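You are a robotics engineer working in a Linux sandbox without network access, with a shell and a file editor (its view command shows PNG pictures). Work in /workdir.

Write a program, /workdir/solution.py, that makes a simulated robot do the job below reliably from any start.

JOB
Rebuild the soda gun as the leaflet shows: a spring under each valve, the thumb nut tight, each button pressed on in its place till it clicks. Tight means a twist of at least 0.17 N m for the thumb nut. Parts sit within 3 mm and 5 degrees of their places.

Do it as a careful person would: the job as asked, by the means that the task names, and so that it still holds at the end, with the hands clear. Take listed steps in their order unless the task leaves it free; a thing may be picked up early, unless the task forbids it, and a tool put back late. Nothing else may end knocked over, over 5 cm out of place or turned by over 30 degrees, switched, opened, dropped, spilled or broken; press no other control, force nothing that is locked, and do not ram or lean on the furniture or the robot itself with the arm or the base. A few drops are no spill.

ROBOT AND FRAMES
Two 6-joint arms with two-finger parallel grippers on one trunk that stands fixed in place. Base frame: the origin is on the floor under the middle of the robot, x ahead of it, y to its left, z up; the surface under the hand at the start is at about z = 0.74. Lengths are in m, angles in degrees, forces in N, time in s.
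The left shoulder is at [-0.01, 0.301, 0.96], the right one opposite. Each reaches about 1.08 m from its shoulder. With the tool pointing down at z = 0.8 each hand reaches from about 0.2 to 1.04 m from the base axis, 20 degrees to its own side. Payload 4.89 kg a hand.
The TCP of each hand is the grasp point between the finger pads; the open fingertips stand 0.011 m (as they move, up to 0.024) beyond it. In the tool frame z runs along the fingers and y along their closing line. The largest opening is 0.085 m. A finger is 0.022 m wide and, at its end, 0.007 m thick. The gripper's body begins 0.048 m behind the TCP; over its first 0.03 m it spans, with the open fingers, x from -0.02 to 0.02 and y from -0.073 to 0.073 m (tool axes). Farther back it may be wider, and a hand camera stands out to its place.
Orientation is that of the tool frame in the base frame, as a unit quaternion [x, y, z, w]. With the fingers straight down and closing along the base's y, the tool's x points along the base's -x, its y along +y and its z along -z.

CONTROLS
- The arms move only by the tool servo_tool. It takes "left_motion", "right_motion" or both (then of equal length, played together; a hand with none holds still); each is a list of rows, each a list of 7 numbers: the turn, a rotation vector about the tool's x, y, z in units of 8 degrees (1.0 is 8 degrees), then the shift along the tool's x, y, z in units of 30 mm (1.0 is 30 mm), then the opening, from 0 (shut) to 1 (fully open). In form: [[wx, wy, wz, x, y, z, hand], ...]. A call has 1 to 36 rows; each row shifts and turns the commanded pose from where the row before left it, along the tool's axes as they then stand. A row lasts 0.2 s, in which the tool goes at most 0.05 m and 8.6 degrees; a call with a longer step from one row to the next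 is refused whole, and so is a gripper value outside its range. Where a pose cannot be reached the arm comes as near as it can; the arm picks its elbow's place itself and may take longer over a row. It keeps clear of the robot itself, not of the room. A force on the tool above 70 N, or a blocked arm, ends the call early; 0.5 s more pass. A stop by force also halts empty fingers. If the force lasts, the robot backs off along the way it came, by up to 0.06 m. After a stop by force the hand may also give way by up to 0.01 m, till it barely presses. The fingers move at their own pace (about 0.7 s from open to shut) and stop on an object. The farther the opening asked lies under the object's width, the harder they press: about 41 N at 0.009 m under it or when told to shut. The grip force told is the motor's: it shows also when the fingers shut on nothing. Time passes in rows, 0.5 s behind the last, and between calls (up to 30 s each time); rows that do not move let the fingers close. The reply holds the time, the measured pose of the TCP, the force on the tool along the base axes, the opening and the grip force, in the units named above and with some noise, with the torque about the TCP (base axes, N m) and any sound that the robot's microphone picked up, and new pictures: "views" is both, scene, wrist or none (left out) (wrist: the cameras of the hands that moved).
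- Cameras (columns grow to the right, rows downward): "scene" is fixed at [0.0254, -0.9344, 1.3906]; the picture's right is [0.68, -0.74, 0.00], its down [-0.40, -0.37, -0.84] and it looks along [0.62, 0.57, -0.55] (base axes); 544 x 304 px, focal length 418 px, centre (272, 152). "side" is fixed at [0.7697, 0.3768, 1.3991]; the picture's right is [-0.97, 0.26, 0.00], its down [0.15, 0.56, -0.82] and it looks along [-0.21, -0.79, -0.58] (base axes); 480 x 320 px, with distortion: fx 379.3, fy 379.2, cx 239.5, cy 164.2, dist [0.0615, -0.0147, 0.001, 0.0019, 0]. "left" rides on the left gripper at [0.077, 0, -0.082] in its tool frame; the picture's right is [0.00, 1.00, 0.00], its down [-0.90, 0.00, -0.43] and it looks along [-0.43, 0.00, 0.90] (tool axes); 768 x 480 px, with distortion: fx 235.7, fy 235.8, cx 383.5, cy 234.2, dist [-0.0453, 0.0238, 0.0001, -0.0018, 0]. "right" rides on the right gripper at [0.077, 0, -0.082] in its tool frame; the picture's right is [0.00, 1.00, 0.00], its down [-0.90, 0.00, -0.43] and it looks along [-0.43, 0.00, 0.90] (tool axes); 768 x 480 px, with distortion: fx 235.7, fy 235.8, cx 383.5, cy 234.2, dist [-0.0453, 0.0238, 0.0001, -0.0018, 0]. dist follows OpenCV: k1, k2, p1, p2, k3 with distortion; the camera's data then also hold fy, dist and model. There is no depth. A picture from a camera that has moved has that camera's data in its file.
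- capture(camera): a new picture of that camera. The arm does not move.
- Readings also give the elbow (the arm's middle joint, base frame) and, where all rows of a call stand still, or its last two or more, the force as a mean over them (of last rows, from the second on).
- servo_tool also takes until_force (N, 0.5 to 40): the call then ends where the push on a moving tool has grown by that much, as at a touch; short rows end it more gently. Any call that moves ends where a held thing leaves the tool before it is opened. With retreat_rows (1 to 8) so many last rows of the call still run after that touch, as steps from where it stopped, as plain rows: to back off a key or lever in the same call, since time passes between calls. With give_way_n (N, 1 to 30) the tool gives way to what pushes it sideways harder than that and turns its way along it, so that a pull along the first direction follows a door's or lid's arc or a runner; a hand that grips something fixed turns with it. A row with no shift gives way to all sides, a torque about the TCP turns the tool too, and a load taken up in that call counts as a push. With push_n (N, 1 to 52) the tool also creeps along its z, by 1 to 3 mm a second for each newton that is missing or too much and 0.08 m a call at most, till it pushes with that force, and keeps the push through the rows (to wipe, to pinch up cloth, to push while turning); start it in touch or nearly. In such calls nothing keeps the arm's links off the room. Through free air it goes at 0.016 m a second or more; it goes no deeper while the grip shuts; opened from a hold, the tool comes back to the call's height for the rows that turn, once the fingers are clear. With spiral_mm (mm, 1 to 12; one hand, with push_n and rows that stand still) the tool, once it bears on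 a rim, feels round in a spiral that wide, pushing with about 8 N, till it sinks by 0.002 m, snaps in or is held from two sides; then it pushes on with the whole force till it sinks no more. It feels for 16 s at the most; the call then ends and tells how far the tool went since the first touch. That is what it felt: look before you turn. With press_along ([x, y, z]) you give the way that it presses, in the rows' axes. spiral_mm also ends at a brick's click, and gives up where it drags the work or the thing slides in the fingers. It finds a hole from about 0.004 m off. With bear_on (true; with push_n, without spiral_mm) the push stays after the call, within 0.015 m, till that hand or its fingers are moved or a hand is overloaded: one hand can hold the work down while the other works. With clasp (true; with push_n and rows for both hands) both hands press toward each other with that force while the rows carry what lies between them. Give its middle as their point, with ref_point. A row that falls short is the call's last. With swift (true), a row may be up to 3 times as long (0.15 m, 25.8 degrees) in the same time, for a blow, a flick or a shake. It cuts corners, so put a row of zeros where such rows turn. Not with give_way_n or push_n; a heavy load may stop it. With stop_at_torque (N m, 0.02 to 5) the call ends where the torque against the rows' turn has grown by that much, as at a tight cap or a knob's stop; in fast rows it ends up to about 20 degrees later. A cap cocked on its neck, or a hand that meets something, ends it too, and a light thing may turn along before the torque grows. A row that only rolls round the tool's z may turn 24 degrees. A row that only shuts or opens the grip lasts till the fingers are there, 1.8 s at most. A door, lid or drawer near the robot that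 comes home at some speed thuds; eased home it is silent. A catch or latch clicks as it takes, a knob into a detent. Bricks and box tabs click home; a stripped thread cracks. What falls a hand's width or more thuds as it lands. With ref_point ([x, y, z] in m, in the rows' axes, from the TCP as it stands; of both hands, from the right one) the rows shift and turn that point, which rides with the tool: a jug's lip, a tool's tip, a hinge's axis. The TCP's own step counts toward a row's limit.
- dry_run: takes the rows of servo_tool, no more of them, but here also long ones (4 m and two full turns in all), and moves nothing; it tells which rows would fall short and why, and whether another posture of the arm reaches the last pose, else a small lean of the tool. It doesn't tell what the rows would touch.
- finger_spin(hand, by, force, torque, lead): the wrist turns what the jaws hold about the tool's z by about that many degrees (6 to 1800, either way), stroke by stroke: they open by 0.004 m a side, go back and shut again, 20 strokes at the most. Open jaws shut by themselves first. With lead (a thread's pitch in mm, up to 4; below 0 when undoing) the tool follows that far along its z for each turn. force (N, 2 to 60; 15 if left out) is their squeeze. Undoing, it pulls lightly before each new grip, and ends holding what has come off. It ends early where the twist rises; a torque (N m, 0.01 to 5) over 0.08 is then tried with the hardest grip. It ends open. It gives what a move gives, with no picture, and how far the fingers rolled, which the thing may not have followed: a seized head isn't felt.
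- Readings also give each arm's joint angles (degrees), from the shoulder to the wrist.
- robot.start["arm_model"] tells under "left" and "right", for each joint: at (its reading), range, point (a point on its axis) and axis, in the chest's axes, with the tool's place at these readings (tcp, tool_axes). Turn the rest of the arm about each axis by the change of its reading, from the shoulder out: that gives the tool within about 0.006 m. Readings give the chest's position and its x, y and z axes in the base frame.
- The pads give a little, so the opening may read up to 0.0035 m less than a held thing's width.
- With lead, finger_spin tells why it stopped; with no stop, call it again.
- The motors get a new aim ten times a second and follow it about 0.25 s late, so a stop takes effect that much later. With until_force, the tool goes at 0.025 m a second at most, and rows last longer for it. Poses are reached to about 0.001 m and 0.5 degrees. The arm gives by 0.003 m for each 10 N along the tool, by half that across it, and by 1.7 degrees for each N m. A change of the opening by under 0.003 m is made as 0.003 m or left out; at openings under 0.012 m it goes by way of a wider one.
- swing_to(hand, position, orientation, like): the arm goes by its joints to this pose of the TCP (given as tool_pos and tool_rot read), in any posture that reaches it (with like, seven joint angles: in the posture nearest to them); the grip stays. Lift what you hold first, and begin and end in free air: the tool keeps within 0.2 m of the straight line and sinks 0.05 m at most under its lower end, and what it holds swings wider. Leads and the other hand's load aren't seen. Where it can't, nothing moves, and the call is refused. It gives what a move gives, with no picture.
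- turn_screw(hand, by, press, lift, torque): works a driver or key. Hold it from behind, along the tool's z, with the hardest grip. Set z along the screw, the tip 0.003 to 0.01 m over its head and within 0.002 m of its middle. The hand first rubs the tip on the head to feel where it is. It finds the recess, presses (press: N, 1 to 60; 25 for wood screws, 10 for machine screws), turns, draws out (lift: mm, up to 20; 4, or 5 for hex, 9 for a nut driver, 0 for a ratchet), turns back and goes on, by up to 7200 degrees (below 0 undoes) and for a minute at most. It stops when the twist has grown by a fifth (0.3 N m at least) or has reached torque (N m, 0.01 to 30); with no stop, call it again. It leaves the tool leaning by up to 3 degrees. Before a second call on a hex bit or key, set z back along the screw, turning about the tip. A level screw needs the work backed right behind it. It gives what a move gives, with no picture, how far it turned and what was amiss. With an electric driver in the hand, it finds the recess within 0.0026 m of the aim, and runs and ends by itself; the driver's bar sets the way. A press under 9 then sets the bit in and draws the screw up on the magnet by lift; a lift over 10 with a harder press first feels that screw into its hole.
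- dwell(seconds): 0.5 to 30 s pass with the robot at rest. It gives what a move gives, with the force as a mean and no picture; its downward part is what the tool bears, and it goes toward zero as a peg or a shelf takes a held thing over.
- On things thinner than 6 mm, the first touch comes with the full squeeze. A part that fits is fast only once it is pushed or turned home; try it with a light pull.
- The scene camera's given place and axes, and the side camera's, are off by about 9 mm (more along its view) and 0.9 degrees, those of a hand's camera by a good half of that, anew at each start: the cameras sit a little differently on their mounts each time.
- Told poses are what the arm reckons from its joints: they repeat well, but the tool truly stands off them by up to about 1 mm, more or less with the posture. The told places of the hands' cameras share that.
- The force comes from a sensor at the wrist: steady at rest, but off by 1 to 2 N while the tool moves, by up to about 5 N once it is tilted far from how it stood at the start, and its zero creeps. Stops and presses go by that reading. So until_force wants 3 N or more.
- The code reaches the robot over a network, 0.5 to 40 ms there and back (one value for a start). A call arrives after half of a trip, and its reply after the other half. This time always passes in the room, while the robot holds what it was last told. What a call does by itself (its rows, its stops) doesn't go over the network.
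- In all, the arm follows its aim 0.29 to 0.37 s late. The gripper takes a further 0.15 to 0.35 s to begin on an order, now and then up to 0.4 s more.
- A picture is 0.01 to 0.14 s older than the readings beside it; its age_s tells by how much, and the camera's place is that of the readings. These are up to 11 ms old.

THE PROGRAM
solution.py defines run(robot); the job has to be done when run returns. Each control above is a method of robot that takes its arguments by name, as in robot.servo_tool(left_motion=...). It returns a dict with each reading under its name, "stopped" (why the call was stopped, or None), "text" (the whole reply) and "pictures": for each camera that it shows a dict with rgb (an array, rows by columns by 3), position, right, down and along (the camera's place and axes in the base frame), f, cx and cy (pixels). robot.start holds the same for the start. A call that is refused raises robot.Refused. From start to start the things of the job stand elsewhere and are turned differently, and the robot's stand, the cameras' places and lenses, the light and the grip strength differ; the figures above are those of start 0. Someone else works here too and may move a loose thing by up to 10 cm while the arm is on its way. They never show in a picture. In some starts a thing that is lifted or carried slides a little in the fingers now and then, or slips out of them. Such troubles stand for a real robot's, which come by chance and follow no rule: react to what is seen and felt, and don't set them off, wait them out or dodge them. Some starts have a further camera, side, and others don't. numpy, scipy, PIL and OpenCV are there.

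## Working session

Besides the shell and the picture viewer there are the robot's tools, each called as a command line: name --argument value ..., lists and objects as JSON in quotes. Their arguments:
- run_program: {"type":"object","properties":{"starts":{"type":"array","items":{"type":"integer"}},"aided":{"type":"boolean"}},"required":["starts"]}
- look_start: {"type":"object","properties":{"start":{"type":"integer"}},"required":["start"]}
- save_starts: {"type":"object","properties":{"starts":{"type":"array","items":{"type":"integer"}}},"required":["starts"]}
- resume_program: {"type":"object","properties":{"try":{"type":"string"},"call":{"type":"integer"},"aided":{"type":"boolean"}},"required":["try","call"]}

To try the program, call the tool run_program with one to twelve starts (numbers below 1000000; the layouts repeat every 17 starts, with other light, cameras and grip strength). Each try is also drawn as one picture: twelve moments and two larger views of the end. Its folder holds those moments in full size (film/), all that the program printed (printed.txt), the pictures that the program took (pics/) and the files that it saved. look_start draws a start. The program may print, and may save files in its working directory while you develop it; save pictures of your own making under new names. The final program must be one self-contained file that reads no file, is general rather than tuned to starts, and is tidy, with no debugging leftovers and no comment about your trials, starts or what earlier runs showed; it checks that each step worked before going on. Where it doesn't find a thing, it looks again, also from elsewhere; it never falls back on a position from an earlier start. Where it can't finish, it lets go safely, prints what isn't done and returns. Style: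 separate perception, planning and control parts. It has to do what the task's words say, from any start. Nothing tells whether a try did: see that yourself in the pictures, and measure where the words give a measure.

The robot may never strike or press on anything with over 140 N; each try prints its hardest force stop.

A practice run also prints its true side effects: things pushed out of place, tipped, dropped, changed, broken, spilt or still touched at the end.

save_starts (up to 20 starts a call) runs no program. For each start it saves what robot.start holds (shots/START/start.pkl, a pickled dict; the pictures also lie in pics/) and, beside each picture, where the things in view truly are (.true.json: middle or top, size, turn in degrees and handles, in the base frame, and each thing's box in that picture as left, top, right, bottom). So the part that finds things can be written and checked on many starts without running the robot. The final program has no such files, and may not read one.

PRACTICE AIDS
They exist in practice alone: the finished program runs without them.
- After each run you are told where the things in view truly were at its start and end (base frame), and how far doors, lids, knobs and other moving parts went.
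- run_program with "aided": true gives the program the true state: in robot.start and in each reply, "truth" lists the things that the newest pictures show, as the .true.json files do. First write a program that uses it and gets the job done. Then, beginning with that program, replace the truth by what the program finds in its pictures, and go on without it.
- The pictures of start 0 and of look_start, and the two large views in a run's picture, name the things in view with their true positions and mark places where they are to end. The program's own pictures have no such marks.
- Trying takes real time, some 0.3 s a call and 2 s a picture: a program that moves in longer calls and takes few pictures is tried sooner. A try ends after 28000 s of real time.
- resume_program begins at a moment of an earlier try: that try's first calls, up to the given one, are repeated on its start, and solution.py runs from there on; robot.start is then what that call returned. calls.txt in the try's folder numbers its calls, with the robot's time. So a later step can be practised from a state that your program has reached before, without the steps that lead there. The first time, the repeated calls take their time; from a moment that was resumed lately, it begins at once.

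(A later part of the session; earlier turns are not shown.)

```bash
cd /workdir; ls; ls src dev runs; wc -l src/*.py; cat dev/mk.sh; cat dev/log.py
```

```text
__pycache__
dev
pics
runs
shots
solution.py
src
start0
dev:
base.py
cam0.py
e1.py
e10.py
e2.py
e3.py
e4.py
e5.py
e6.py
e7.py
e8.py
e9.py
lib.py
log.py
mk.sh
mont.py
recal.py
t1.py
t10.py
t11.py
t12.py
t13.py
t14.py
t15.py
t16.py
t17.py
t2.py
t3.py
t4.py
t5.py
t6.py
t7.py
t8.py
t9.py
u1.py
u10.py
u11.py
u12.py
u13.py
u2.py
u3.py
u4.py
u5.py
u6.py
u7.py
u8.py
u9.py
x1.py

runs:
002_start0
003_start0
005_start0
006_start0
006_start4
007_start3
008_start3
009_start3
010_start3
011_start3
012_start3
013_start1020
013_start1021
013_start1022
013_start1023
013_start1024
013_start1025
014_start1026
014_start1027
014_start1028
014_start1029
014_start1030
014_start1031
014_start1032
014_start1033
014_start1034
014_start1035
014_start1036
015_start3
016_start0
016_start1
016_start4
016_start5
017_start8

src:
00_head.py
10_view.py
12_scene.py
14_parts.py
20_plan.py
30_arm.py
40_job.py
  150 src/00_head.py
  217 src/10_view.py
  148 src/12_scene.py
  261 src/14_parts.py
  433 src/20_plan.py
  120 src/30_arm.py
  473 src/40_job.py
 1802 total
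#!/bin/bash
cd /workdir; cat src/[0-9]*.py dev/log.py "$@" > solution.py; python3 -m py_compile solution.py

# ---- dev logging ----
import pickle as _pk, time as _tm, sys as _sys, traceback as _tb
np.set_printoptions(precision=4,suppress=True,linewidth=220)
_logf=open('log.txt','a'); _print=print
def dlog(*a): _print(*a,file=_logf,flush=True)
def print(*a): dlog(*a); _print(*a)
class _Spy:
    def __init__(s,robot):
        s.r=robot; s.start=robot.start; s.Refused=robot.Refused; s.n=0; s.last=robot.start; s.tag=''; s.truth=None
    def __getattr__(s,name):
        f=getattr(s.r,name)
        def call(**kw):
            rep=f(**kw); s.n+=1; s.truth=rep.get('truth')
            if 'right_tool_pos' in rep:
                s.last=rep
                o={k:v for k,v in kw.items() if 'motion' not in k and k not in('like','orientation','hand','position')}
                dlog('  #%d %s%s %s t%.1f p%s F%s w%.4f f%.0f'%(s.n,name[:5],len(kw.get('right_motion',[])) or '',o or '',rep['clock'],rep['right_tool_pos'],rep['right_wrist_force'],rep['right_width'],rep['right_finger_force']),
                  {k:v for k,v in rep.items() if v is not None and k not in('text','pictures','clock','truth','chest position','chest axes') and not k.startswith(('left','right','stopped in'))} or '')
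                first=rep['text'].split('\n')[0]
                if not first.startswith('clock') and not rep['stopped']: dlog('     TEXT',first[:400])
            return rep
        return call
_look=Arm.look
def _logged(self,*a,**k):
    v=_look(self,*a,**k); r=self.robot
    f=_sys._getframe(1); tag=f.f_code.co_name
    while tag in('look_at','look_and_centre','look_round','<listcomp>','look_at_gun','g'): f=f.f_back; tag=f.f_code.co_name
    if tag=='inspect': p=f.f_locals['part']; tag+=' %s %.4f %.4f %.4f'%(p.name,*p.centre)
    dlog('  #%d look %s'%(r.n,tag))
    pic=dict(v.picture); pic['rgb']=cv2.imencode('.png',np.asarray(pic['rgb'],np.uint8))[1]
    _pk.dump(dict(picture=pic,width=v.opening,cal=(self.calibration.offset,self.calibration.mount,self.calibration.white),tag=tag,truth=r.truth,reading={k:x for k,x in r.last.items() if k not in('pictures','text')},pose=(self.pose.p,self.pose.spin,self.pose.pitch),scene=_dump_scene()),open('v%04d.pkl'%r.n,'wb'))
    return v
Arm.look=_logged
_A=[]
def _dump_scene():
    s=_A and _A[0].hands.scene
    if not s: return None
    fr=lambda f: f and (f.p,f.yaw)
    return dict(gun=fr(s.gun),leaflets=[(fr(f),w) for f,w in s.leaflets],rack=fr(s.rack),rest=fr(s.rest),plate=fr(s.plate),clutter=s.clutter.astype(np.float32),parts=[(p.name,p.centre,p.axis,p.score) for p in s.parts],fitted=[(p.name,p.centre,p.axis,p.score) for p in s.fitted],covered=s.covered)
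def _show(x):
    if isinstance(x,Part): return '%s%s%s %.2f'%(x.name,x.centre,'' if x.upright else ' axis%s'%x.axis.round(2),x.score)
    if isinstance(x,Grasp): return 'Grasp(%s w%.3f turn%.0f)'%(_show(x.pose),x.width,x.turn)
    if isinstance(x,Pose): return '%s s%.0f p%.0f'%(x.p,x.spin,x.pitch)
    if isinstance(x,Frame): return '%s y%.1f'%(x.p,x.yaw)
    if isinstance(x,(tuple,list)): return '('+', '.join(_show(y) for y in x[:8])+')'
    if isinstance(x,float): return '%.4f'%x
    if isinstance(x,np.ndarray) and x.size>8 or isinstance(x,(View,Scene,Handler,Assembler,Arm)): return '.'
    return str(x)
def _trace(owner,name,args=True):
    f=globals()[name] if owner is None else getattr(owner,name)
    def g(*a,**k):
        t=_tm.process_time()
        try: r=f(*a,**k)
        except Exception as e:
            dlog('EXC',name,type(e).__name__,e); raise
        dlog('>',name,_show(a) if args else '','->',_show(r),'%.1fs'%(_tm.process_time()-t)); return r
    if owner is None: globals()[name]=g
    else: setattr(owner,name,g)
for _n in('inspect','pick','fetch_plate','put_away','make_room','survey'): _trace(Handler,_n)
for _n in ['fit','enter','touch','press_button','check_bores','search_gun']: _trace(Assembler,_n,_n in('fit','search_gun'))
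for _n in('spot_on_gun','bore_contrast','plan_grasp','plan_plate_grasp','find_plate','refit_plate','calibrate','find_rack','find_leaflets'): _trace(None,_n,False)
_init=Assembler.__init__
def _init2(self,robot): _init(self,robot); _A.append(self)
Assembler.__init__=_init2
_run=run
def run(robot):
    spy=_Spy(robot); t=_tm.time()
    try: _run(spy)
    except Exception: print(_tb.format_exc()[-900:])
    dlog('END calls %d clock %.0f real %.0f cpu %.0f'%(spy.n,spy.last['clock'],_tm.time()-t,_tm.process_time()))
```

```bash
cd /workdir; cat src/00_head.py src/10_view.py
```

```text
"""Rebuild the soda gun with the right arm and its hand camera.

The file has four parts: the dimensions of the things, perception (pictures to
poses), planning (reach, clearance, routes, grasps) and control (the arm and the
steps of the leaflet).  Lengths are in metres, angles in degrees.
"""
from collections import Counter
from contextlib import suppress
from dataclasses import dataclass, field, replace
from functools import cached_property, partial
from itertools import product

import cv2
import numpy as np
from scipy import ndimage as ndi
from scipy.optimize import least_squares
from scipy.spatial import cKDTree
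from scipy.spatial.transform import Rotation

# ======================================================================
# Dimensions
# ======================================================================
UP = np.array([0.0, 0.0, 1.0])
TABLE_Z = 0.74

# The gun's frame: origin on its top face amid the bores, x toward the handle, z up.
GUN_HEIGHT = 0.085
BORES = np.array([[x, y, 0.0] for y in (0.014, -0.014) for x in (0.026, 0.0, -0.026)])
BORE_RADIUS = 0.0066
STUD = np.array([0.061, 0.0, 0.0])
STUD_HEIGHT = 0.017
GUN_BOXES = [((-0.045, -0.030, -0.085), (0.078, 0.030, 0.0)),        # head and nozzle
             ((0.078, -0.024, -0.085), (0.212, 0.024, 0.0)),         # handle
             ((0.018, -0.038, -0.085), (0.042, 0.038, -0.008)),      # front fork of the stand
             ((0.150, -0.029, -0.085), (0.178, 0.029, -0.008)),      # rear fork
             ((0.057, -0.004, 0.0), (0.065, 0.004, STUD_HEIGHT))]    # stud
GUN_FOOT = ((-0.064, -0.044, -0.085), (0.212, 0.044, -0.080))
GUN_FITTINGS = ((-0.034, -0.022, 0.0), (0.074, 0.022, 0.022))

# The plate's frame is the gun's once the plate is on; its origin is on its top face.
PLATE_HOLES = np.vstack([BORES, STUD])
PLATE_HOLE_RADIUS = 0.0036
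PLATE_ENDS = (-0.044, 0.073)
PLATE_WIDTH = 0.058
PLATE_THICKNESS = 0.005
PLATE_REST = 0.014      # the height of the block on which it lies at first
PLATE_SEAT = 0.0055     # its top face over the gun's once it is on

# The small parts as stacks of cylinders (radius, from, to) along their axes.
SHAPES = {"spring": [(0.006, 0.0, 0.016)],
          "spool": [(0.006, 0.0, 0.013), (0.003, 0.013, 0.028)],
          "nut": [(0.006, 0.0, 0.005), (0.0125, 0.005, 0.016)],
          "button": [(0.008, 0.0, 0.014)]}
STEM_TOP = 0.016        # of a seated spool, over the gun's top face
NUT_ENTRY = 0.005       # how far the nut sinks onto the stud before its thread bites
SPOOL_RINGS = (0.0035, 0.0095)
# The buttons in the order of BORES, as on the leaflet.
BUTTONS = ("red", "yellow", "white", "orange", "green", "blue")
BUTTON_HUES = {"red": 2.0, "orange": 25.0, "yellow": 48.0, "green": 129.0, "blue": 220.0}
# The steps of the leaflet: what goes on, and at which bore.
STEPS = ([(name, k) for name in ("spring", "spool") for k in range(6)] + [("plate", None), ("nut", None)]
         + [(colour, k) for k, colour in enumerate(BUTTONS)])

LEAFLET_LEAN = 57.0

# The rack's frame: origin amid its top face, x along it.
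RACK_SIZE = (0.253, 0.084, 0.012)
RACK_BOX = (-np.array(RACK_SIZE) * [0.5, 0.5, 1], np.array(RACK_SIZE) * [0.5, 0.5, 0])
DIMPLES = np.array([[0.044 * (k - 2.5), y, -0.004] for k in range(6) for y in (-0.024, 0.024)])
DIMPLE_RADIUS = 0.0063

# The hand, in the tool's frame.
CAMERA_PLACE = np.array([0.0768, 0.0, -0.0817])
CAMERA_AXES = np.array([[0.0, -0.9029, -0.4298], [1.0, 0.0, 0.0], [0.0, -0.4298, 0.9029]])
FREE_SIGHT = (-17.0, 30.0)      # from the picture's edge to the fingertips, off the tool's z
MAX_OPENING = 0.085
PAD_HALF_WIDTH = 0.011

# The right arm, in the base frame.
SHOULDER = np.array([0.06, -0.42, 0.96])
NEAREST_X = 0.31
UPPER_ARM, FOREARM = 0.425, 0.392
WRIST_SIDE, WRIST_LINK, WRIST_LENGTH = 0.134, 0.0997, 0.242


def fingertip(opening):
    """How far the fingertips stand beyond the TCP: the fingers swing on 57.5 mm links."""
    return np.sqrt(0.0575 ** 2 - (opening / 2 - 0.0055) ** 2) - 0.0334


def unit(vector):
    return vector / np.linalg.norm(vector)


def heading(yaw):
    return np.array([np.cos(np.radians(yaw)), np.sin(np.radians(yaw)), 0.0])


def bearing(vector):
    return float(np.degrees(np.arctan2(vector[1], vector[0])))


def wrap(angle):
    return (angle + 180.0) % 360.0 - 180.0


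def turn_about(axis, angle):
    return Rotation.from_rotvec(np.radians(angle) * np.asarray(axis, float)).as_matrix()


class Frame:
    """A rigid frame: axes in the columns of R, origin at p."""

    def __init__(self, R, p):
        self.R, self.p = np.array(R, float), np.array(p, float)

    @classmethod
    def level(cls, p, yaw):
        return cls(turn_about(UP, yaw), p)

    @property
    def yaw(self):
        return bearing(self.R[:, 0])

    def world(self, points):
        return np.asarray(points, float) @ self.R.T + self.p

    def local(self, points):
        return (np.asarray(points, float) - self.p) @ self.R


class Pose(Frame):
    """A pose of the tool with a level closing line.

    At yaw 0 the camera is on the robot's side of the hand; a positive pitch
    leans the hand so that the camera rises.
    """

    def __init__(self, p, spin=0.0, pitch=0.0):
        self.spin, self.pitch = float(spin), float(pitch)
        super().__init__(turn_about(UP, spin) @ turn_about((0, 1, 0), 180.0 + pitch), p)

    def moved(self, shift):
        return Pose(self.p + shift, self.spin, self.pitch)

    def toward(self, other, share):
        return Pose(self.p + share * (other.p - self.p), self.spin + share * (other.spin - self.spin),
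                    self.pitch + share * (other.pitch - self.pitch))


# ======================================================================
# Perception
# ======================================================================
@dataclass
class Calibration:
    """What has to be learnt about the hand camera at each start."""
    offset: np.ndarray = field(default_factory=lambda: np.zeros(3))    # of its told place from the arm's
    mount: np.ndarray = field(default_factory=lambda: np.zeros(6))     # rotation vector and shift
    white: np.ndarray = field(default_factory=lambda: np.ones(3))      # gains that make the table grey


class View:
    """One picture of the hand camera, with the camera's corrected pose."""

    def __init__(self, picture, opening, calibration):
        self.rgb = (np.asarray(picture["rgb"]) * calibration.white).astype(np.float32)
        self.gray = self.rgb.mean(axis=2)
        self.picture, self.opening = picture, opening
        self.focal = np.array([picture["f"], picture.get("fy", picture["f"])], float)
        self.centre = np.array([picture["cx"], picture["cy"]], float)
        self.dist = np.array(picture.get("dist", np.zeros(5)), float)
        axes = np.array([picture["right"], picture["down"], picture["along"]], float).T
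        self.told = Frame(Rotation.from_matrix(axes).as_matrix(), np.array(picture["position"]) - calibration.offset)
        turn = self.told.R @ Rotation.from_matrix(CAMERA_AXES).as_matrix().T
        self.tool = Frame(turn, self.told.p - turn @ CAMERA_PLACE)
        self.correct(calibration.mount)

    def correct(self, correction):
        """Apply the mount's error: a rotation vector and a shift, in the camera's axes."""
        self.camera = Frame(self.told.R @ Rotation.from_rotvec(correction[:3]).as_matrix(),
                            self.told.world(correction[3:]))
        return self

    @cached_property
    def edges(self):
        layers = zip(tones(self.rgb, 30), (0.8, 1.1, 1.1), (1.0, 0.6, 0.3))
        return edge_field([cv2.GaussianBlur(layer, (0, 0), blur) * gain for layer, blur, gain in layers])

    def scale(self, point):
        """Pixels per metre at a point."""
        return self.focal[0] / max(self.camera.local(point)[2], 0.02)

    def project(self, points):
        q = self.camera.local(points)
        depth = np.maximum(q[..., 2], 1e-3)
        x, y = np.clip(q[..., 0] / depth, -3, 3), np.clip(q[..., 1] / depth, -3, 3)
        k1, k2, p1, p2, k3 = self.dist
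        r = x * x + y * y
        gain = 1 + r * (k1 + r * (k2 + r * k3))
        bent = np.stack([x * gain + 2 * p1 * x * y + p2 * (r + 2 * x * x),
                         y * gain + p1 * (r + 2 * y * y) + 2 * p2 * x * y], axis=-1)
        return bent * self.focal + self.centre

    def rays(self, pixels):
        matrix = np.array([[self.focal[0], 0, self.centre[0]], [0, self.focal[1], self.centre[1]], [0, 0, 1]])
        flat = cv2.undistortPointsIter(np.asarray(pixels, float).reshape(-1, 1, 2), matrix, self.dist,
                                       None, None, (cv2.TERM_CRITERIA_COUNT, 30, 0)).reshape(-1, 2)
        return np.c_[flat, np.ones(len(flat))] @ self.camera.R.T

    def at_height(self, point, z):
        """Where the line of sight through a point meets the level z."""
        ray = np.asarray(point) - self.camera.p
        return self.camera.p + ray * ((z - self.camera.p[2]) / ray[..., 2:])

    def sample(self, points, image=None, interpolation=cv2.INTER_CUBIC):
        """The picture's values at a two-dimensional array of points in space."""
        pixels = self.project(points).astype(np.float32)
        return cv2.remap(self.gray if image is None else image, pixels[..., 0], pixels[..., 1], interpolation)

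    def outline(self, corners):
        """The convex hull of some points, as a polygon in the picture."""
        return cv2.convexHull(np.round(self.project(corners)).astype(np.int32))

    def visible(self, grid, solids=()):
        """Which points of a level grid are in the picture and behind neither the hand nor a convex solid."""
        mask = np.ones(self.gray.shape, np.uint8)
        for points in hand_silhouette(self.opening):
            cv2.fillConvexPoly(mask, self.outline(self.tool.world(points)), 0)
        mask[[0, -1], :] = mask[:, [0, -1]] = 0
        seen = self.sample(grid, cv2.erode(mask, np.ones((7, 7), np.uint8)), cv2.INTER_NEAREST)
        for corners in solids:
            corners = np.minimum(corners, [np.inf, np.inf, self.camera.p[2] - 0.02])
            paint(seen, grid, self.at_height(corners, grid[0, 0, 2]), 0)
        return seen > 0


def box_corners(low, high):
    return np.array([[x, y, z] for x in (low[0], high[0]) for y in (low[1], high[1]) for z in (low[2], high[2])])


def hand_silhouette(opening):
    """Convex pieces of the gripper that the hand camera sees, in the tool's frame."""
    inner, tip = opening / 2, fingertip(opening)
    pieces = [box_corners((-0.02, -0.045, -0.075), (0.022, 0.045, -0.046))]
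    for side in (1, -1):
        pad = box_corners((-0.011, inner, tip - 0.040), (0.011, inner + 0.014, tip))
        link = np.vstack([box_corners((-0.015, inner - 0.002, tip - 0.052), (0.015, inner + 0.034, tip - 0.038)),
                          box_corners((-0.019, 0.006, -0.072), (0.020, 0.078, -0.066))])
        pieces += [pad * [1, side, 1], link * [1, side, 1]]
    return pieces


def level_grid(centre, half, step):
    """A level square grid of points about a centre."""
    ticks = np.arange(-round(half / step), round(half / step) + 1) * step
    return np.stack(np.meshgrid(ticks, ticks, [0.0], indexing="ij"), axis=-1)[:, :, 0] + centre


def paint(image, grid, points, value):
    """Fill the convex hull of some points in an image that is laid out like a level grid."""
    cells = (np.asarray(points)[:, :2] - grid[0, 0, :2]) / (grid[1, 0, 0] - grid[0, 0, 0])
    hull = cv2.convexHull(np.round(16 * cells[:, ::-1].clip(-5000, 5000)).astype(np.int32))
    return cv2.fillConvexPoly(image, hull, value, cv2.LINE_8, 4)


def fit_hole(view, centre, radius, search, normal=UP):
    """Middle and contrast of a dark round hole near `centre`, in the plane through it."""
    across = unit(np.cross(normal, [0.6, 0.8, 0.1]))
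    angles = np.linspace(0, 2 * np.pi, 40, endpoint=False)
    spokes = np.outer(np.cos(angles), across) + np.outer(np.sin(angles), np.cross(normal, across))
    centre = np.array(centre, float)
    for reach in (search, 0.001, 0.0008):
        radii = radius + np.arange(-reach, reach, 1e-4)
        profile = view.sample(centre + radii[None, :, None] * spokes[:, None, :])
        profile = ndi.uniform_filter1d(profile, 3, axis=0, mode="wrap")
        slope = ndi.gaussian_filter1d(profile, 3, axis=1, order=1, mode="nearest")
        edge = radii[slope.argmax(axis=1)]
        design = np.c_[np.cos(angles), np.sin(angles), np.ones(len(angles))]
        fit = least_squares(lambda q: design @ q - edge, [0, 0, radius], loss="soft_l1", f_scale=1e-4)
        centre += fit.x[0] * across + fit.x[1] * np.cross(normal, across)
    return centre, float(np.median(np.abs(fit.fun)))


def fit_level_frame(model, seen):
    """The level frame that best carries model points onto seen ones."""
    a, b = model - model.mean(axis=0), seen - seen.mean(axis=0)
    yaw = np.degrees(np.arctan2(np.sum(a[:, 0] * b[:, 1] - a[:, 1] * b[:, 0]), np.sum(a[:, :2] * b[:, :2])))
    frame = Frame.level(np.zeros(3), yaw)
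    return Frame(frame.R, seen.mean(axis=0) - frame.world(model.mean(axis=0)))


def match_holes(view, grid, holes, radius, solids=()):
    """Search a level grid for a pattern of dark holes; returns (score, frame)."""
    step = grid[1, 0, 0] - grid[0, 0, 0]
    picture = np.log(ndi.gaussian_filter(view.sample(grid), 0.0007 / step).clip(0) + 6)
    span = int(np.ceil((radius + 0.004) / step))
    x, y = np.mgrid[-span:span + 1, -span:span + 1] * step
    distance = np.hypot(x, y)
    inside = (distance < 0.8 * radius).astype(np.float32)
    ring = (distance > radius + 0.0007) & (distance < radius + 0.0037)
    sectors = [(ring & (x * a > 0) & (y * b > 0)).astype(np.float32) for a in (1, -1) for b in (1, -1)]
    darkness = (np.min([cv2.filter2D(picture, -1, k / k.sum()) for k in sectors], axis=0)
                - cv2.filter2D(picture, -1, inside / inside.sum()))
    darkness *= view.visible(grid, solids)
    darkness = np.sqrt(darkness.clip(0, 1.0)).astype(np.float32)
    best = (0.0, None)
    for yaw in np.arange(0, 360, 3.0):
        shifts = Frame.level(np.zeros(3), yaw).world(holes)[:, :2] / step
        layers = [cv2.warpAffine(darkness, np.float32([[1, 0, -j], [0, 1, -i]]), darkness.shape[::-1])
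                  for i, j in shifts]
        score = 0.5 * (np.mean(layers, axis=0) + np.min(layers, axis=0))
        peak = np.unravel_index(score.argmax(), score.shape)
        if score[peak] > best[0]:
            best = (float(score[peak]), Frame.level(grid[peak], yaw))
    return best


def find_gun(view, near, half):
    """The gun's frame from its six empty bores, or None."""
    grid = level_grid([near[0], near[1], TABLE_Z + GUN_HEIGHT], half, 0.0015)
    score, gun = match_holes(view, grid, BORES, BORE_RADIUS)
    if score < 0.5:
        return None
    lane = np.array([[[x, y, 0.0] for x in np.linspace(0.09, 0.17, 9)] for y in (-0.008, 0.0, 0.008)])
    ahead, behind = (np.median(view.sample(gun.world(lane * [sign, 1, 1]))) for sign in (1, -1))
    if ahead > behind:
        gun = Frame.level(gun.p, gun.yaw + 180)
    return fit_level_frame(BORES, np.array([fit_hole(view, b, BORE_RADIUS, 0.003)[0] for b in gun.world(BORES)]))


def bore_pixels(view, gun, reach):
    """Where the middles of the six bores lie in a picture, or None if they are not all clear."""
    shifts = np.concatenate([level_grid(UP * z, reach, 0.001).reshape(-1, 1, 3)
                             for z in np.linspace(-reach, reach, 7)])
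    rim = np.array([heading(angle) for angle in range(0, 360, 30)]) * BORE_RADIUS
    inner, outer = (np.log(view.sample(gun.world((BORES[:, None] + k * rim).reshape(-1, 3) + shifts)).clip(0) + 6)
                    for k in (0.75, 1.25))
    shift = shifts[np.argmax((outer - inner).mean(axis=1)), 0]
    fits = [fit_hole(view, bore, BORE_RADIUS, 0.0016) for bore in gun.world(BORES + shift)]
    if max(scatter for _, scatter in fits) > 0.0005:
        return None
    return view.project(np.array([centre for centre, _ in fits]))


def calibrate(views, gun):
    """The camera mount's error and the gun's frame from pictures of the bores at several turns.

    The height of the gun's top face is taken as known.  Returns the correction,
    the frame and the residual in pixels.
    """
    def frame(q):
        return Frame.level(gun.p + [q[6], q[7], 0.0], gun.yaw + np.degrees(q[8]))

    def residual(q, seen):
        bores = frame(q).world(BORES)
        misses = [(view.correct(q[:6]).project(bores) - pixels).ravel() for view, pixels in seen]
        return np.concatenate(misses + [5 * q[:3], 10 * q[3:6]])

    guess, error = np.zeros(9), np.inf
    for reach in (0.016, 0.004):
        seen = [(view, bore_pixels(view.correct(guess[:6]), frame(guess), reach)) for view in views]
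        seen = [(view, pixels) for view, pixels in seen if pixels is not None]
        if len(seen) < 4:
            return guess[:6], frame(guess), np.inf
        fit = least_squares(residual, guess, args=(seen,), x_scale=1e-3, loss="soft_l1", f_scale=0.3)
        guess, error = fit.x, float(np.sqrt(np.mean(fit.fun ** 2)))
    return guess[:6], frame(guess), error
```

```bash
cd /workdir; cat src/12_scene.py src/14_parts.py
```

```text
def white_balance(views, gun):
    """Gains that make the table in front of the gun neutral grey."""
    grid = level_grid(gun.world([0.05, 0.0, -GUN_HEIGHT]), 0.15, 0.003)
    colours = np.vstack([view.sample(grid, view.rgb)[view.visible(grid, gun_solids(gun))] for view in views])
    tint = np.median((colours + 1) / (colours + 1).mean(axis=1, keepdims=True), axis=0)
    return 110.0 / np.median(colours) / tint


def gun_solids(gun, margin=0.003):
    return [gun.world(box_corners(np.array(low) - margin, np.array(high) + margin)) for low, high in GUN_BOXES]


def tones(rgb, floor=8):
    """Log brightness, warmth (red over blue) and greenness of white-balanced colours."""
    red, green, blue = np.moveaxis(np.log(rgb.clip(0) + floor), -1, 0)
    return np.log(rgb.clip(0).mean(axis=-1) + floor), red - blue, 2 * green - red - blue


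def mosaic(views, grid, solids=()):
    """Colours of a level grid, each from the nearest view that sees it, and where any view does."""
    rgb, nearest = np.zeros(grid.shape, np.float32), np.full(grid.shape[:2], np.inf)
    for view in views:
        distance = np.where(view.visible(grid, solids), np.linalg.norm(grid - view.camera.p, axis=-1), np.inf)
        better = distance < nearest
        rgb[better], nearest[better] = view.sample(grid, view.rgb)[better], distance[better]
    seen = np.isfinite(nearest)
    rgb[~seen] = np.median(rgb[seen]) if seen.any() else 0
    return rgb, seen


def fuse(views, grid, solids, measure):
    """The mean of each view's map of a level grid, in which near views count most; and where it is known."""
    total, weights = np.zeros((2, *grid.shape[:2]))
    for view in views:
        weight = view.visible(grid, solids) / np.linalg.norm(grid - view.camera.p, axis=-1) ** 6
        total += weight * measure(view)
        weights += weight
    return total / np.maximum(weights, 1e-9), weights > 0


def find_leaflets(views, gun):
    """The cream cards that stand on the table: for each a frame amid its lower edge, and its width."""
    grid = level_grid([gun.p[0] + 0.2, gun.p[1] + 0.2, TABLE_Z + 0.003], 0.7, 0.003)
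    rgb, seen = mosaic(views, grid, gun_solids(gun))
    light, warmth, _ = tones(cv2.GaussianBlur(rgb, (0, 0), 1))
    card = seen & (warmth > 0.06) & (warmth < 0.3) & (light > np.log(100))
    card = ndi.binary_opening(ndi.binary_closing(card, iterations=1), np.ones((3, 3)))
    labels, count = ndi.label(card)
    leaflets = []
    for label in 1 + np.flatnonzero(np.bincount(labels.ravel())[1:] > 1500):
        points = grid[labels == label]
        fronts = []
        for yaw in np.arange(-40, 40.1, 0.5):
            depth = points @ heading(yaw)
            edges = depth.min() + np.arange(-0.008, 0.06, 0.001)
            nearer = np.searchsorted(np.sort(depth), edges)
            step = nearer[16:] - 2 * nearer[8:-8] + nearer[:-16]
            fronts.append((step.max(), yaw, edges[8 + step.argmax()]))
        _, yaw, edge = max(fronts)
        along = points[np.abs(points @ heading(yaw) - edge - 0.009) < 0.009] @ heading(yaw + 90)
        low, high = np.percentile(along, [0.5, 99.5])
        middle = heading(yaw) * (edge - 0.002) + heading(yaw + 90) * (low + high) / 2 + UP * TABLE_Z
        if high - low > 0.15 and middle[0] < gun.p[0] + 0.4:
            leaflets.append((Frame.level(middle, yaw), high - low + 0.008))
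    return leaflets


def leaflet_solid(frame, width, margin=0.003):
    """The corners of a leaflet on its stand, in pairs from side to side."""
    height = width / np.sqrt(2) * np.sin(np.radians(LEAFLET_LEAN))
    depth = height / np.tan(np.radians(LEAFLET_LEAN))
    section = [(-margin, 0.0), (-margin, 0.006), (depth - margin, height + 0.006), (depth + 0.02, 0.0)]
    return frame.world([[x, side * (width / 2 + margin), z] for x, z in section for side in (1, -1)])


def find_rack(views, gun, solids):
    """The frame of the flat black rack, by its outline, or None."""
    grid = level_grid([*gun.world([0.05, -0.12, 0])[:2], TABLE_Z + RACK_SIZE[2]], 0.36, 0.002)

    def slope(view, axis):
        light = cv2.GaussianBlur(np.log(view.sample(grid).clip(0) + 8), (0, 0), 0.8)
        return np.tanh(np.gradient(light, axis=axis) / 0.1)

    slopes = [fuse(views, grid, solids, partial(slope, axis=axis))[0] for axis in (0, 1)]
    half = np.array(RACK_SIZE[:2]) / 2
    sides = [(np.linspace(half * [a, b], half * [c, d], round(half[int(a == c)] / 0.001)), [(a + c) / 2, (b + d) / 2])
             for a, b, c, d in ((1, -1, 1, 1), (-1, -1, -1, 1), (-1, 1, 1, 1), (-1, -1, 1, -1))]
    points = np.vstack([line for line, _ in sides])
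    normals = np.vstack([np.tile(normal, (len(line), 1)) for line, normal in sides])
    best = (0.25, None)
    for yaw in np.arange(0, 180, 1.5):
        turn = turn_about(UP, yaw)[:2, :2]
        cells = tuple(np.round(points @ turn.T / 0.002).astype(int).T + 75)
        score = 0
        for axis in (0, 1):
            kernel = np.zeros((151, 151), np.float32)
            np.add.at(kernel, cells, normals @ turn[axis] / len(points))
            score = score + cv2.filter2D(slopes[axis], -1, kernel, borderType=cv2.BORDER_CONSTANT)
        peak = np.unravel_index(score.argmax(), score.shape)
        if score[peak] > best[0]:
            best = (float(score[peak]), Frame.level(grid[peak], yaw))
    return best[1] and refit_rack(views, best[1], solids)


def refit_rack(views, rack, solids):
    """The rack's frame, made exact by the rims of its dimples."""
    grid = level_grid(rack.p, 0.14, 0.001)
    edges, _ = fuse(views, grid, solids, lambda view: ndi.gaussian_gradient_magnitude(view.sample(grid), 0.8))
    rims = np.array([dimple + DIMPLE_RADIUS * heading(angle) for dimple in DIMPLES for angle in range(0, 360, 20)])

    def strength(frame):
        cells = (frame.world(rims) - grid[0, 0])[:, :2] / 0.001
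        return np.sqrt(ndi.map_coordinates(edges, cells.T, order=1)).mean()

    places = level_grid(rack.p, 0.007, 0.001).reshape(-1, 3)
    return max((Frame.level(place, rack.yaw + turn) for place in places for turn in np.arange(-3, 3.1, 0.5)),
               key=strength)


def find_plate(views, solids, levels=(TABLE_Z + PLATE_REST, TABLE_Z)):
    """The frame of the button plate from its seven holes, as it lies at about one of some levels, or None."""
    matches = []
    for level in levels:
        for view in views:
            centre = view.at_height(view.camera.world([0.0, -0.25, 1.0]), level + PLATE_THICKNESS)
            grid = level_grid(centre, 0.18, 0.0013)
            matches.append((*match_holes(view, grid, PLATE_HOLES, PLATE_HOLE_RADIUS, solids), view))
        for score, frame, view in sorted(matches, key=lambda match: -match[0])[:3]:
            plate = score > 0.45 and refit_plate(view, frame)
            if plate and min(levels) - 0.004 < plate.p[2] - PLATE_THICKNESS < max(levels) + 0.004:
                return plate
    return None


def refit_plate(view, plate, search=0.002):
    """The plate's frame, its height included, from one picture of its holes; None if they don't fit."""
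    seen = np.array([fit_hole(view, hole, PLATE_HOLE_RADIUS, search)[0] for hole in plate.world(PLATE_HOLES)])
    spread = [np.linalg.norm(points - points.mean(axis=0)) for points in (PLATE_HOLES, seen)]
    seen = view.camera.p + (seen - view.camera.p) * spread[0] / spread[1]
    plate = fit_level_frame(PLATE_HOLES, seen)
    return plate if np.abs(plate.world(PLATE_HOLES) - seen).max() < 0.0016 else None


def plate_box(depth, margin=0.0):
    return ((PLATE_ENDS[0] - margin, -PLATE_WIDTH / 2 - margin, -depth),
            (PLATE_ENDS[1] + margin, PLATE_WIDTH / 2 + margin, 0.0))


# The match below which something is no part of a kind, and the one above which it surely is.
SCORE_RANGE = {"spring": (0.45, 0.6), "spool": (0.5, 0.62), "nut": (0.56, 0.76), "button": (0.6, 0.76),
               "white": (0.46, 0.66)}


@dataclass(eq=False)
class Part:
    """A small loose part; a button goes by its colour."""
    name: str
    centre: np.ndarray
    axis: np.ndarray = field(default_factory=UP.copy)    # from its foot to its top
    score: float = 0.0

    kind = property(lambda self: "button" if self.name in BUTTONS else self.name)
    length = property(lambda self: SHAPES[self.kind][-1][2])
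    body = property(lambda self: max(SHAPES[self.kind]))
    radius = property(lambda self: self.body[0])
    lying = property(lambda self: abs(self.axis[2]) < 0.5)
    upright = property(lambda self: self.axis[2] > 0.5)

    @property
    def doubt(self):
        """From 0 for a sure find to 1 for one that barely counts."""
        least, sure = SCORE_RANGE.get(self.name, SCORE_RANGE[self.kind])
        return (sure - self.score) / (sure - least)

    def along(self, height):
        """The point of its axis at some height over its foot."""
        return self.centre + self.axis * (height - self.length / 2)

    def circle(self, radius, height, count=24):
        across = unit(np.cross(self.axis, [0.6, 0.7, 0.4]))
        angles = np.linspace(0, 2 * np.pi, count, endpoint=False)[:, None]
        return self.along(height) + radius * (np.cos(angles) * across + np.sin(angles) * np.cross(self.axis, across))

    def resting(self, level, axis):
        """The same part lying or standing on a level."""
        height = self.radius if abs(axis[2]) < 0.5 else self.length / 2
        return replace(self, centre=np.array([*self.centre[:2], level + height]), axis=axis)


def edge_field(layers):
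    """Oriented edge strength that saturates at 1, as the three entries of a structure tensor."""
    across, down = ([cv2.Sobel(layer, -1, *order, scale=1 / 8) for layer in layers] for order in ((1, 0), (0, 1)))
    tensor = np.dstack([sum(a * a for a in across), sum(d * d for d in down),
                        2 ** 0.5 * sum(a * d for a, d in zip(across, down))])
    power = tensor[..., 0] + tensor[..., 1] + 1e-12
    slope = np.sqrt(power)
    slope = (slope - 2 * np.percentile(slope[::3, ::3], 30)).clip(0)
    return (tensor * (slope / (slope + 0.025) / power)[..., None]).astype(np.float32)


def draw_part(view, part, origin, size):
    """A shaded sketch of a part and its silhouette, in a square patch of a picture."""
    canvas, silhouette = np.zeros((2, 4 * size, 4 * size), np.uint8)

    def pixels(points):
        return np.round(16 * ((view.project(points) - origin + 0.5) * 4 - 0.5)).astype(np.int32)

    def fill(image, shade, radius, *heights):
        points = np.vstack([part.circle(radius, height) for height in heights])
        cv2.fillConvexPoly(image, cv2.convexHull(pixels(points)), shade, shift=4)

    def line(shade, width, points):
        width = max(1, round(4 * width * view.scale(part.centre)))
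        cv2.polylines(canvas, [pixels(points)], False, shade, width, shift=4)

    sight = view.camera.p - part.centre
    top_first = sight @ part.axis > 0
    for radius, low, high in SHAPES[part.kind][::1 if top_first else -1]:
        fill(silhouette, 255, radius, low, high)
        if part.kind == "spring":
            for height in np.linspace(low + 0.0005, high - 0.0005, 5):
                line(130, 0.0011, part.circle(radius - 0.0006, height)[np.r_[0:24, 0]])
            continue
        end = high if top_first else low
        fill(canvas, 60, radius, low, high)
        for height in SPOOL_RINGS if part.kind == "spool" and low == 0 else ():
            ring = part.circle(radius, height)
            ring = np.roll(ring, 12 - np.argmax(ring @ sight), axis=0)
            line(0, 0.001, ring[6:19])
        fill(canvas, 90, radius, end)
        if part.kind == "button" and not top_first:
            fill(canvas, 65, 0.005, end)
        if part.kind == "nut" or part.kind == "button" and not top_first:
            fill(canvas, 0, 0.0032, end)
    sketch, silhouette = (cv2.resize(image, (size, size), interpolation=cv2.INTER_AREA).astype(np.float32) / 255
                          for image in (canvas, silhouette))
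    return cv2.GaussianBlur(sketch, (0, 0), 1.1), silhouette


def match_part(view, part, shifts):
    """How well a part's edges explain a picture (0 to 1), for each of a grid of shifts."""
    scale = view.scale(part.centre)
    half, reach = int(0.027 * scale) + 4, int(1.6 * np.abs(shifts).max() * scale) + 3
    middle = view.project(part.centre)
    origin = np.round(middle) - half
    sketch, silhouette = draw_part(view, part, origin, 2 * half + 1)
    template = edge_field([sketch])
    window = (ndi.distance_transform_edt(silhouette < 0.5) < 0.003 * scale + 1.5).astype(np.float32)
    cut = np.float32([[1, 0, reach - origin[0]], [0, 1, reach - origin[1]]])
    patch = cv2.warpAffine(view.edges, cut, (2 * (half + reach) + 1,) * 2, flags=cv2.INTER_NEAREST)
    energy = np.sum(template ** 2)
    overlap = cv2.matchTemplate(patch, template, cv2.TM_CCORR)
    present = cv2.matchTemplate(np.sum(patch ** 2, axis=2), window, cv2.TM_CCORR).clip(0)
    score = overlap / np.sqrt(energy * (present + 0.1 * energy))
    pixels = view.project(part.centre + shifts) - middle + reach
    return ndi.map_coordinates(score, [pixels[..., 1], pixels[..., 0]], order=3, mode="nearest")


def slide_part(views, part, reach):
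    """The part shifted on its level to where it best explains the pictures."""
    shifts = level_grid(np.zeros(3), reach, reach / 12)
    weights = np.array([np.linalg.norm(part.centre - view.camera.p) ** -3 for view in views])
    score = sum(weight * match_part(view, part, shifts) for view, weight in zip(views, weights / weights.sum()))
    peak = np.unravel_index(score.argmax(), score.shape)
    return replace(part, centre=part.centre + shifts[peak], score=float(score[peak]))


def socket_darkness(views, button):
    """How much darker the middle of a button's foot is than the face round it, if any picture shows that."""
    facing = [unit(button.centre - view.camera.p) @ button.axis for view in views]
    if max(facing) < 0.3:
        return 0.18
    view = views[np.argmax(facing)]
    inner, outer = (np.median(view.sample(button.circle(radius, 0.0)[None]).clip(0)) for radius in (0.0015, 0.0063))
    return np.log((outer + 6) / (inner + 6))


def right_way_round(views, part):
    """The part as it is or end for end, whichever the pictures bear out."""
    if part.kind == "spring" or part.kind == "spool" and not part.lying:
        return part
    fits = [slide_part(views, replace(part, axis=sign * part.axis), 0.004) for sign in (1, -1)]
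    return max(fits, key=partial(socket_darkness, views) if part.kind == "button" else lambda fit: fit.score)


def fit_standing(views, part, scene):
    for reach in (0.011, 0.004):
        part = slide_part(views, part.resting(scene.level(part.centre, part.radius), UP), reach)
    return right_way_round(views, part)


def fit_lying(views, part, scene):
    level = scene.level(part.centre)
    span = 180 if part.kind in ("spring", "button") else 360
    lying = max((slide_part(views, part.resting(level, heading(yaw)), 0.012) for yaw in range(0, span, 20)),
                key=lambda fit: fit.score)
    yaw = bearing(lying.axis)
    lying = max((slide_part(views, replace(lying, axis=heading(yaw + turn)), 0.003) for turn in range(-12, 13, 3)),
                key=lambda fit: fit.score)
    return right_way_round(views, lying)


def roundness(view, height):
    """Per pixel: how much there are edges in all directions within a small part's width."""
    blur = 0.0045 * view.focal[0] / (view.camera.p[2] - height)
    xx, yy, xy = np.moveaxis(cv2.GaussianBlur(view.edges, (0, 0), blur), -1, 0)
    return xx + yy - np.sqrt((xx - yy) ** 2 + 2 * xy ** 2)


def names_by_colour(view, point):
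    """The parts that have the colour seen about a point."""
    grid = level_grid(point, 0.009, 0.001)
    colours = view.sample(grid, view.rgb)[np.linalg.norm(grid - point, axis=-1) < 0.009].clip(1)
    vividness = np.ptp(np.log(colours + 20), axis=1)
    colour = colours[vividness >= np.percentile(vividness, 80)].mean(axis=0)
    hue, saturation, _ = cv2.cvtColor(np.float32([[colour / 255]]), cv2.COLOR_RGB2HSV)[0, 0]
    warm = 17 < hue < 65
    if saturation > (0.33 if warm else 0.2):
        name = min(BUTTON_HUES, key=lambda name: abs(wrap(hue - BUTTON_HUES[name])))
        if abs(wrap(hue - BUTTON_HUES[name])) > 22:
            return []
        return [name, "nut"] if warm else [name]
    return ["spool", "white"] if warm and saturation > 0.135 else ["spring", "white"]


def identify(views, point, scene):
    """The part that best explains what some pictures show about a point, or None."""
    fits = [fit_standing(views, Part(name, point), scene) for name in names_by_colour(views[0], point)]
    best = max((fit.score for fit in fits), default=0.0)
    fits += [fit_lying(views, Part(fit.name, point), scene) for fit in fits
             if fit.score > max(0.3, best - 0.15) and best > 0.38]
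    part = max(fits, key=lambda fit: fit.score - 0.04 * (fit.name == "white") - 0.015 * fit.lying, default=None)
    return part and slide_part(views, part, 0.0015)


def glints(view, point):
    """Whether something about a point is much brighter than its surroundings."""
    grid = level_grid(point, 0.016, 0.0005)
    gray, inside = view.sample(grid), np.linalg.norm(grid - point, axis=-1) < 0.008
    return np.percentile(gray[inside], 97) > 1.3 * np.median(gray[~inside]) + 5


def spot_parts(views, scene, grid):
    """The small parts on a level grid, on the bench or on the gun, and which of its points could be seen."""
    height = grid[0, 0, 2]
    on_gun = height > scene.gun.p[2]
    solids = [] if on_gun else scene.solids()
    response, seen = fuse(views, grid, solids, lambda view: view.sample(grid, roundness(view, height)))
    peaks = (response == ndi.maximum_filter(response, 9)) & (response > 0.17)
    parts = []
    for point in grid[1:-1, 1:-1][peaks[1:-1, 1:-1]]:
        if scene.on_gun(point) != on_gun or scene.in_clutter(point):
            continue
        near = sorted((view for view in views if view.visible(level_grid(point, 0.004, 0.004), solids).all()),
                      key=lambda view: np.linalg.norm(view.camera.p - point))[:3]
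        if not near or (scene.level(point) > TABLE_Z and "spring" in names_by_colour(near[0], point)
                        and not glints(near[0], point)):
            continue
        part = identify(near, point, scene)
        if part and part.doubt < 1:
            parts.append(part)
    parts.sort(key=lambda part: part.doubt)
    return [part for k, part in enumerate(parts)
            if all(np.linalg.norm(part.centre - other.centre) > 0.011 for other in parts[:k])], seen


def spot_on_gun(views, scene, name):
    """The part of some name that is loose on top of the gun, or None."""
    def fitted(part):
        gaps = np.linalg.norm((scene.gun.world(BORES) - part.centre)[:, :2], axis=1)
        return not part.lying and part.kind in ("spring", "spool") and gaps.min() < 0.005

    parts, _ = spot_parts(views, scene, level_grid(scene.gun.world([0.015, 0.0, 0.008]), 0.07, 0.002))
    parts = [identify(views, part.centre, scene) for part in parts if not fitted(part)]
    return min((part for part in parts if part and part.name == name and part.doubt < 1 and not fitted(part)),
               key=lambda part: part.doubt, default=None)


def find_clutter(views, scene, grid):
    """Points on top of the things that are too big for parts and are not known otherwise."""
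    solids = scene.solids(0.008) + [scene.gun.world(box_corners(*GUN_FOOT) * 1.1)]
    if scene.rack:
        solids.append(scene.rack.world(box_corners(*RACK_BOX) * 1.15))
    edges, _ = fuse(views, grid, solids, lambda view: view.sample(grid, view.edges[..., 0] + view.edges[..., 1]))
    colour, _ = fuse(views, grid, solids, lambda view: view.sample(grid, np.hypot(*tones(view.rgb)[1:])))
    labels, _ = ndi.label((edges > 0.5) | (colour > 0.4))
    spans = [max(rows.stop - rows.start, columns.stop - columns.start) for rows, columns in ndi.find_objects(labels)]
    bulky = ndi.binary_opening(colour > 0.4, np.ones((15, 15)))
    long_ones = np.isin(labels, 1 + np.flatnonzero(np.array(spans) > 55))
    heights = np.where(ndi.binary_dilation(bulky, iterations=4) & (labels > 0), 0.045,
                       np.where(long_ones, np.where(colour > 0.4, 0.035, 0.014), 0.0))
    points = np.dstack([grid[..., :2], TABLE_Z + heights])[::2, ::2]
    return points[heights[::2, ::2] > 0]


def bore_contrast(view, gun, bore):
    """The brightness of the darker and of the brightest parts of a bore, as shares of the face round it."""
    grid = level_grid(np.zeros(3), 0.011, 0.0004)
    gray, radius = view.sample(gun.world(grid + bore)), np.linalg.norm(grid, axis=-1)
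    face = np.median(gray[(radius > 0.008) & (radius < 0.011)])
    return (np.percentile(gray[radius < BORE_RADIUS - 0.0007], [30, 97]) + 3) / (face + 3)


def bore_holds(view, gun, bore, name):
    """Whether a picture from above shows a glinting spring, or a pale spool, in a bore."""
    darker, brightest = bore_contrast(view, gun, bore)
    return brightest > 1.0 if name == "spring" else darker > 1.2
```

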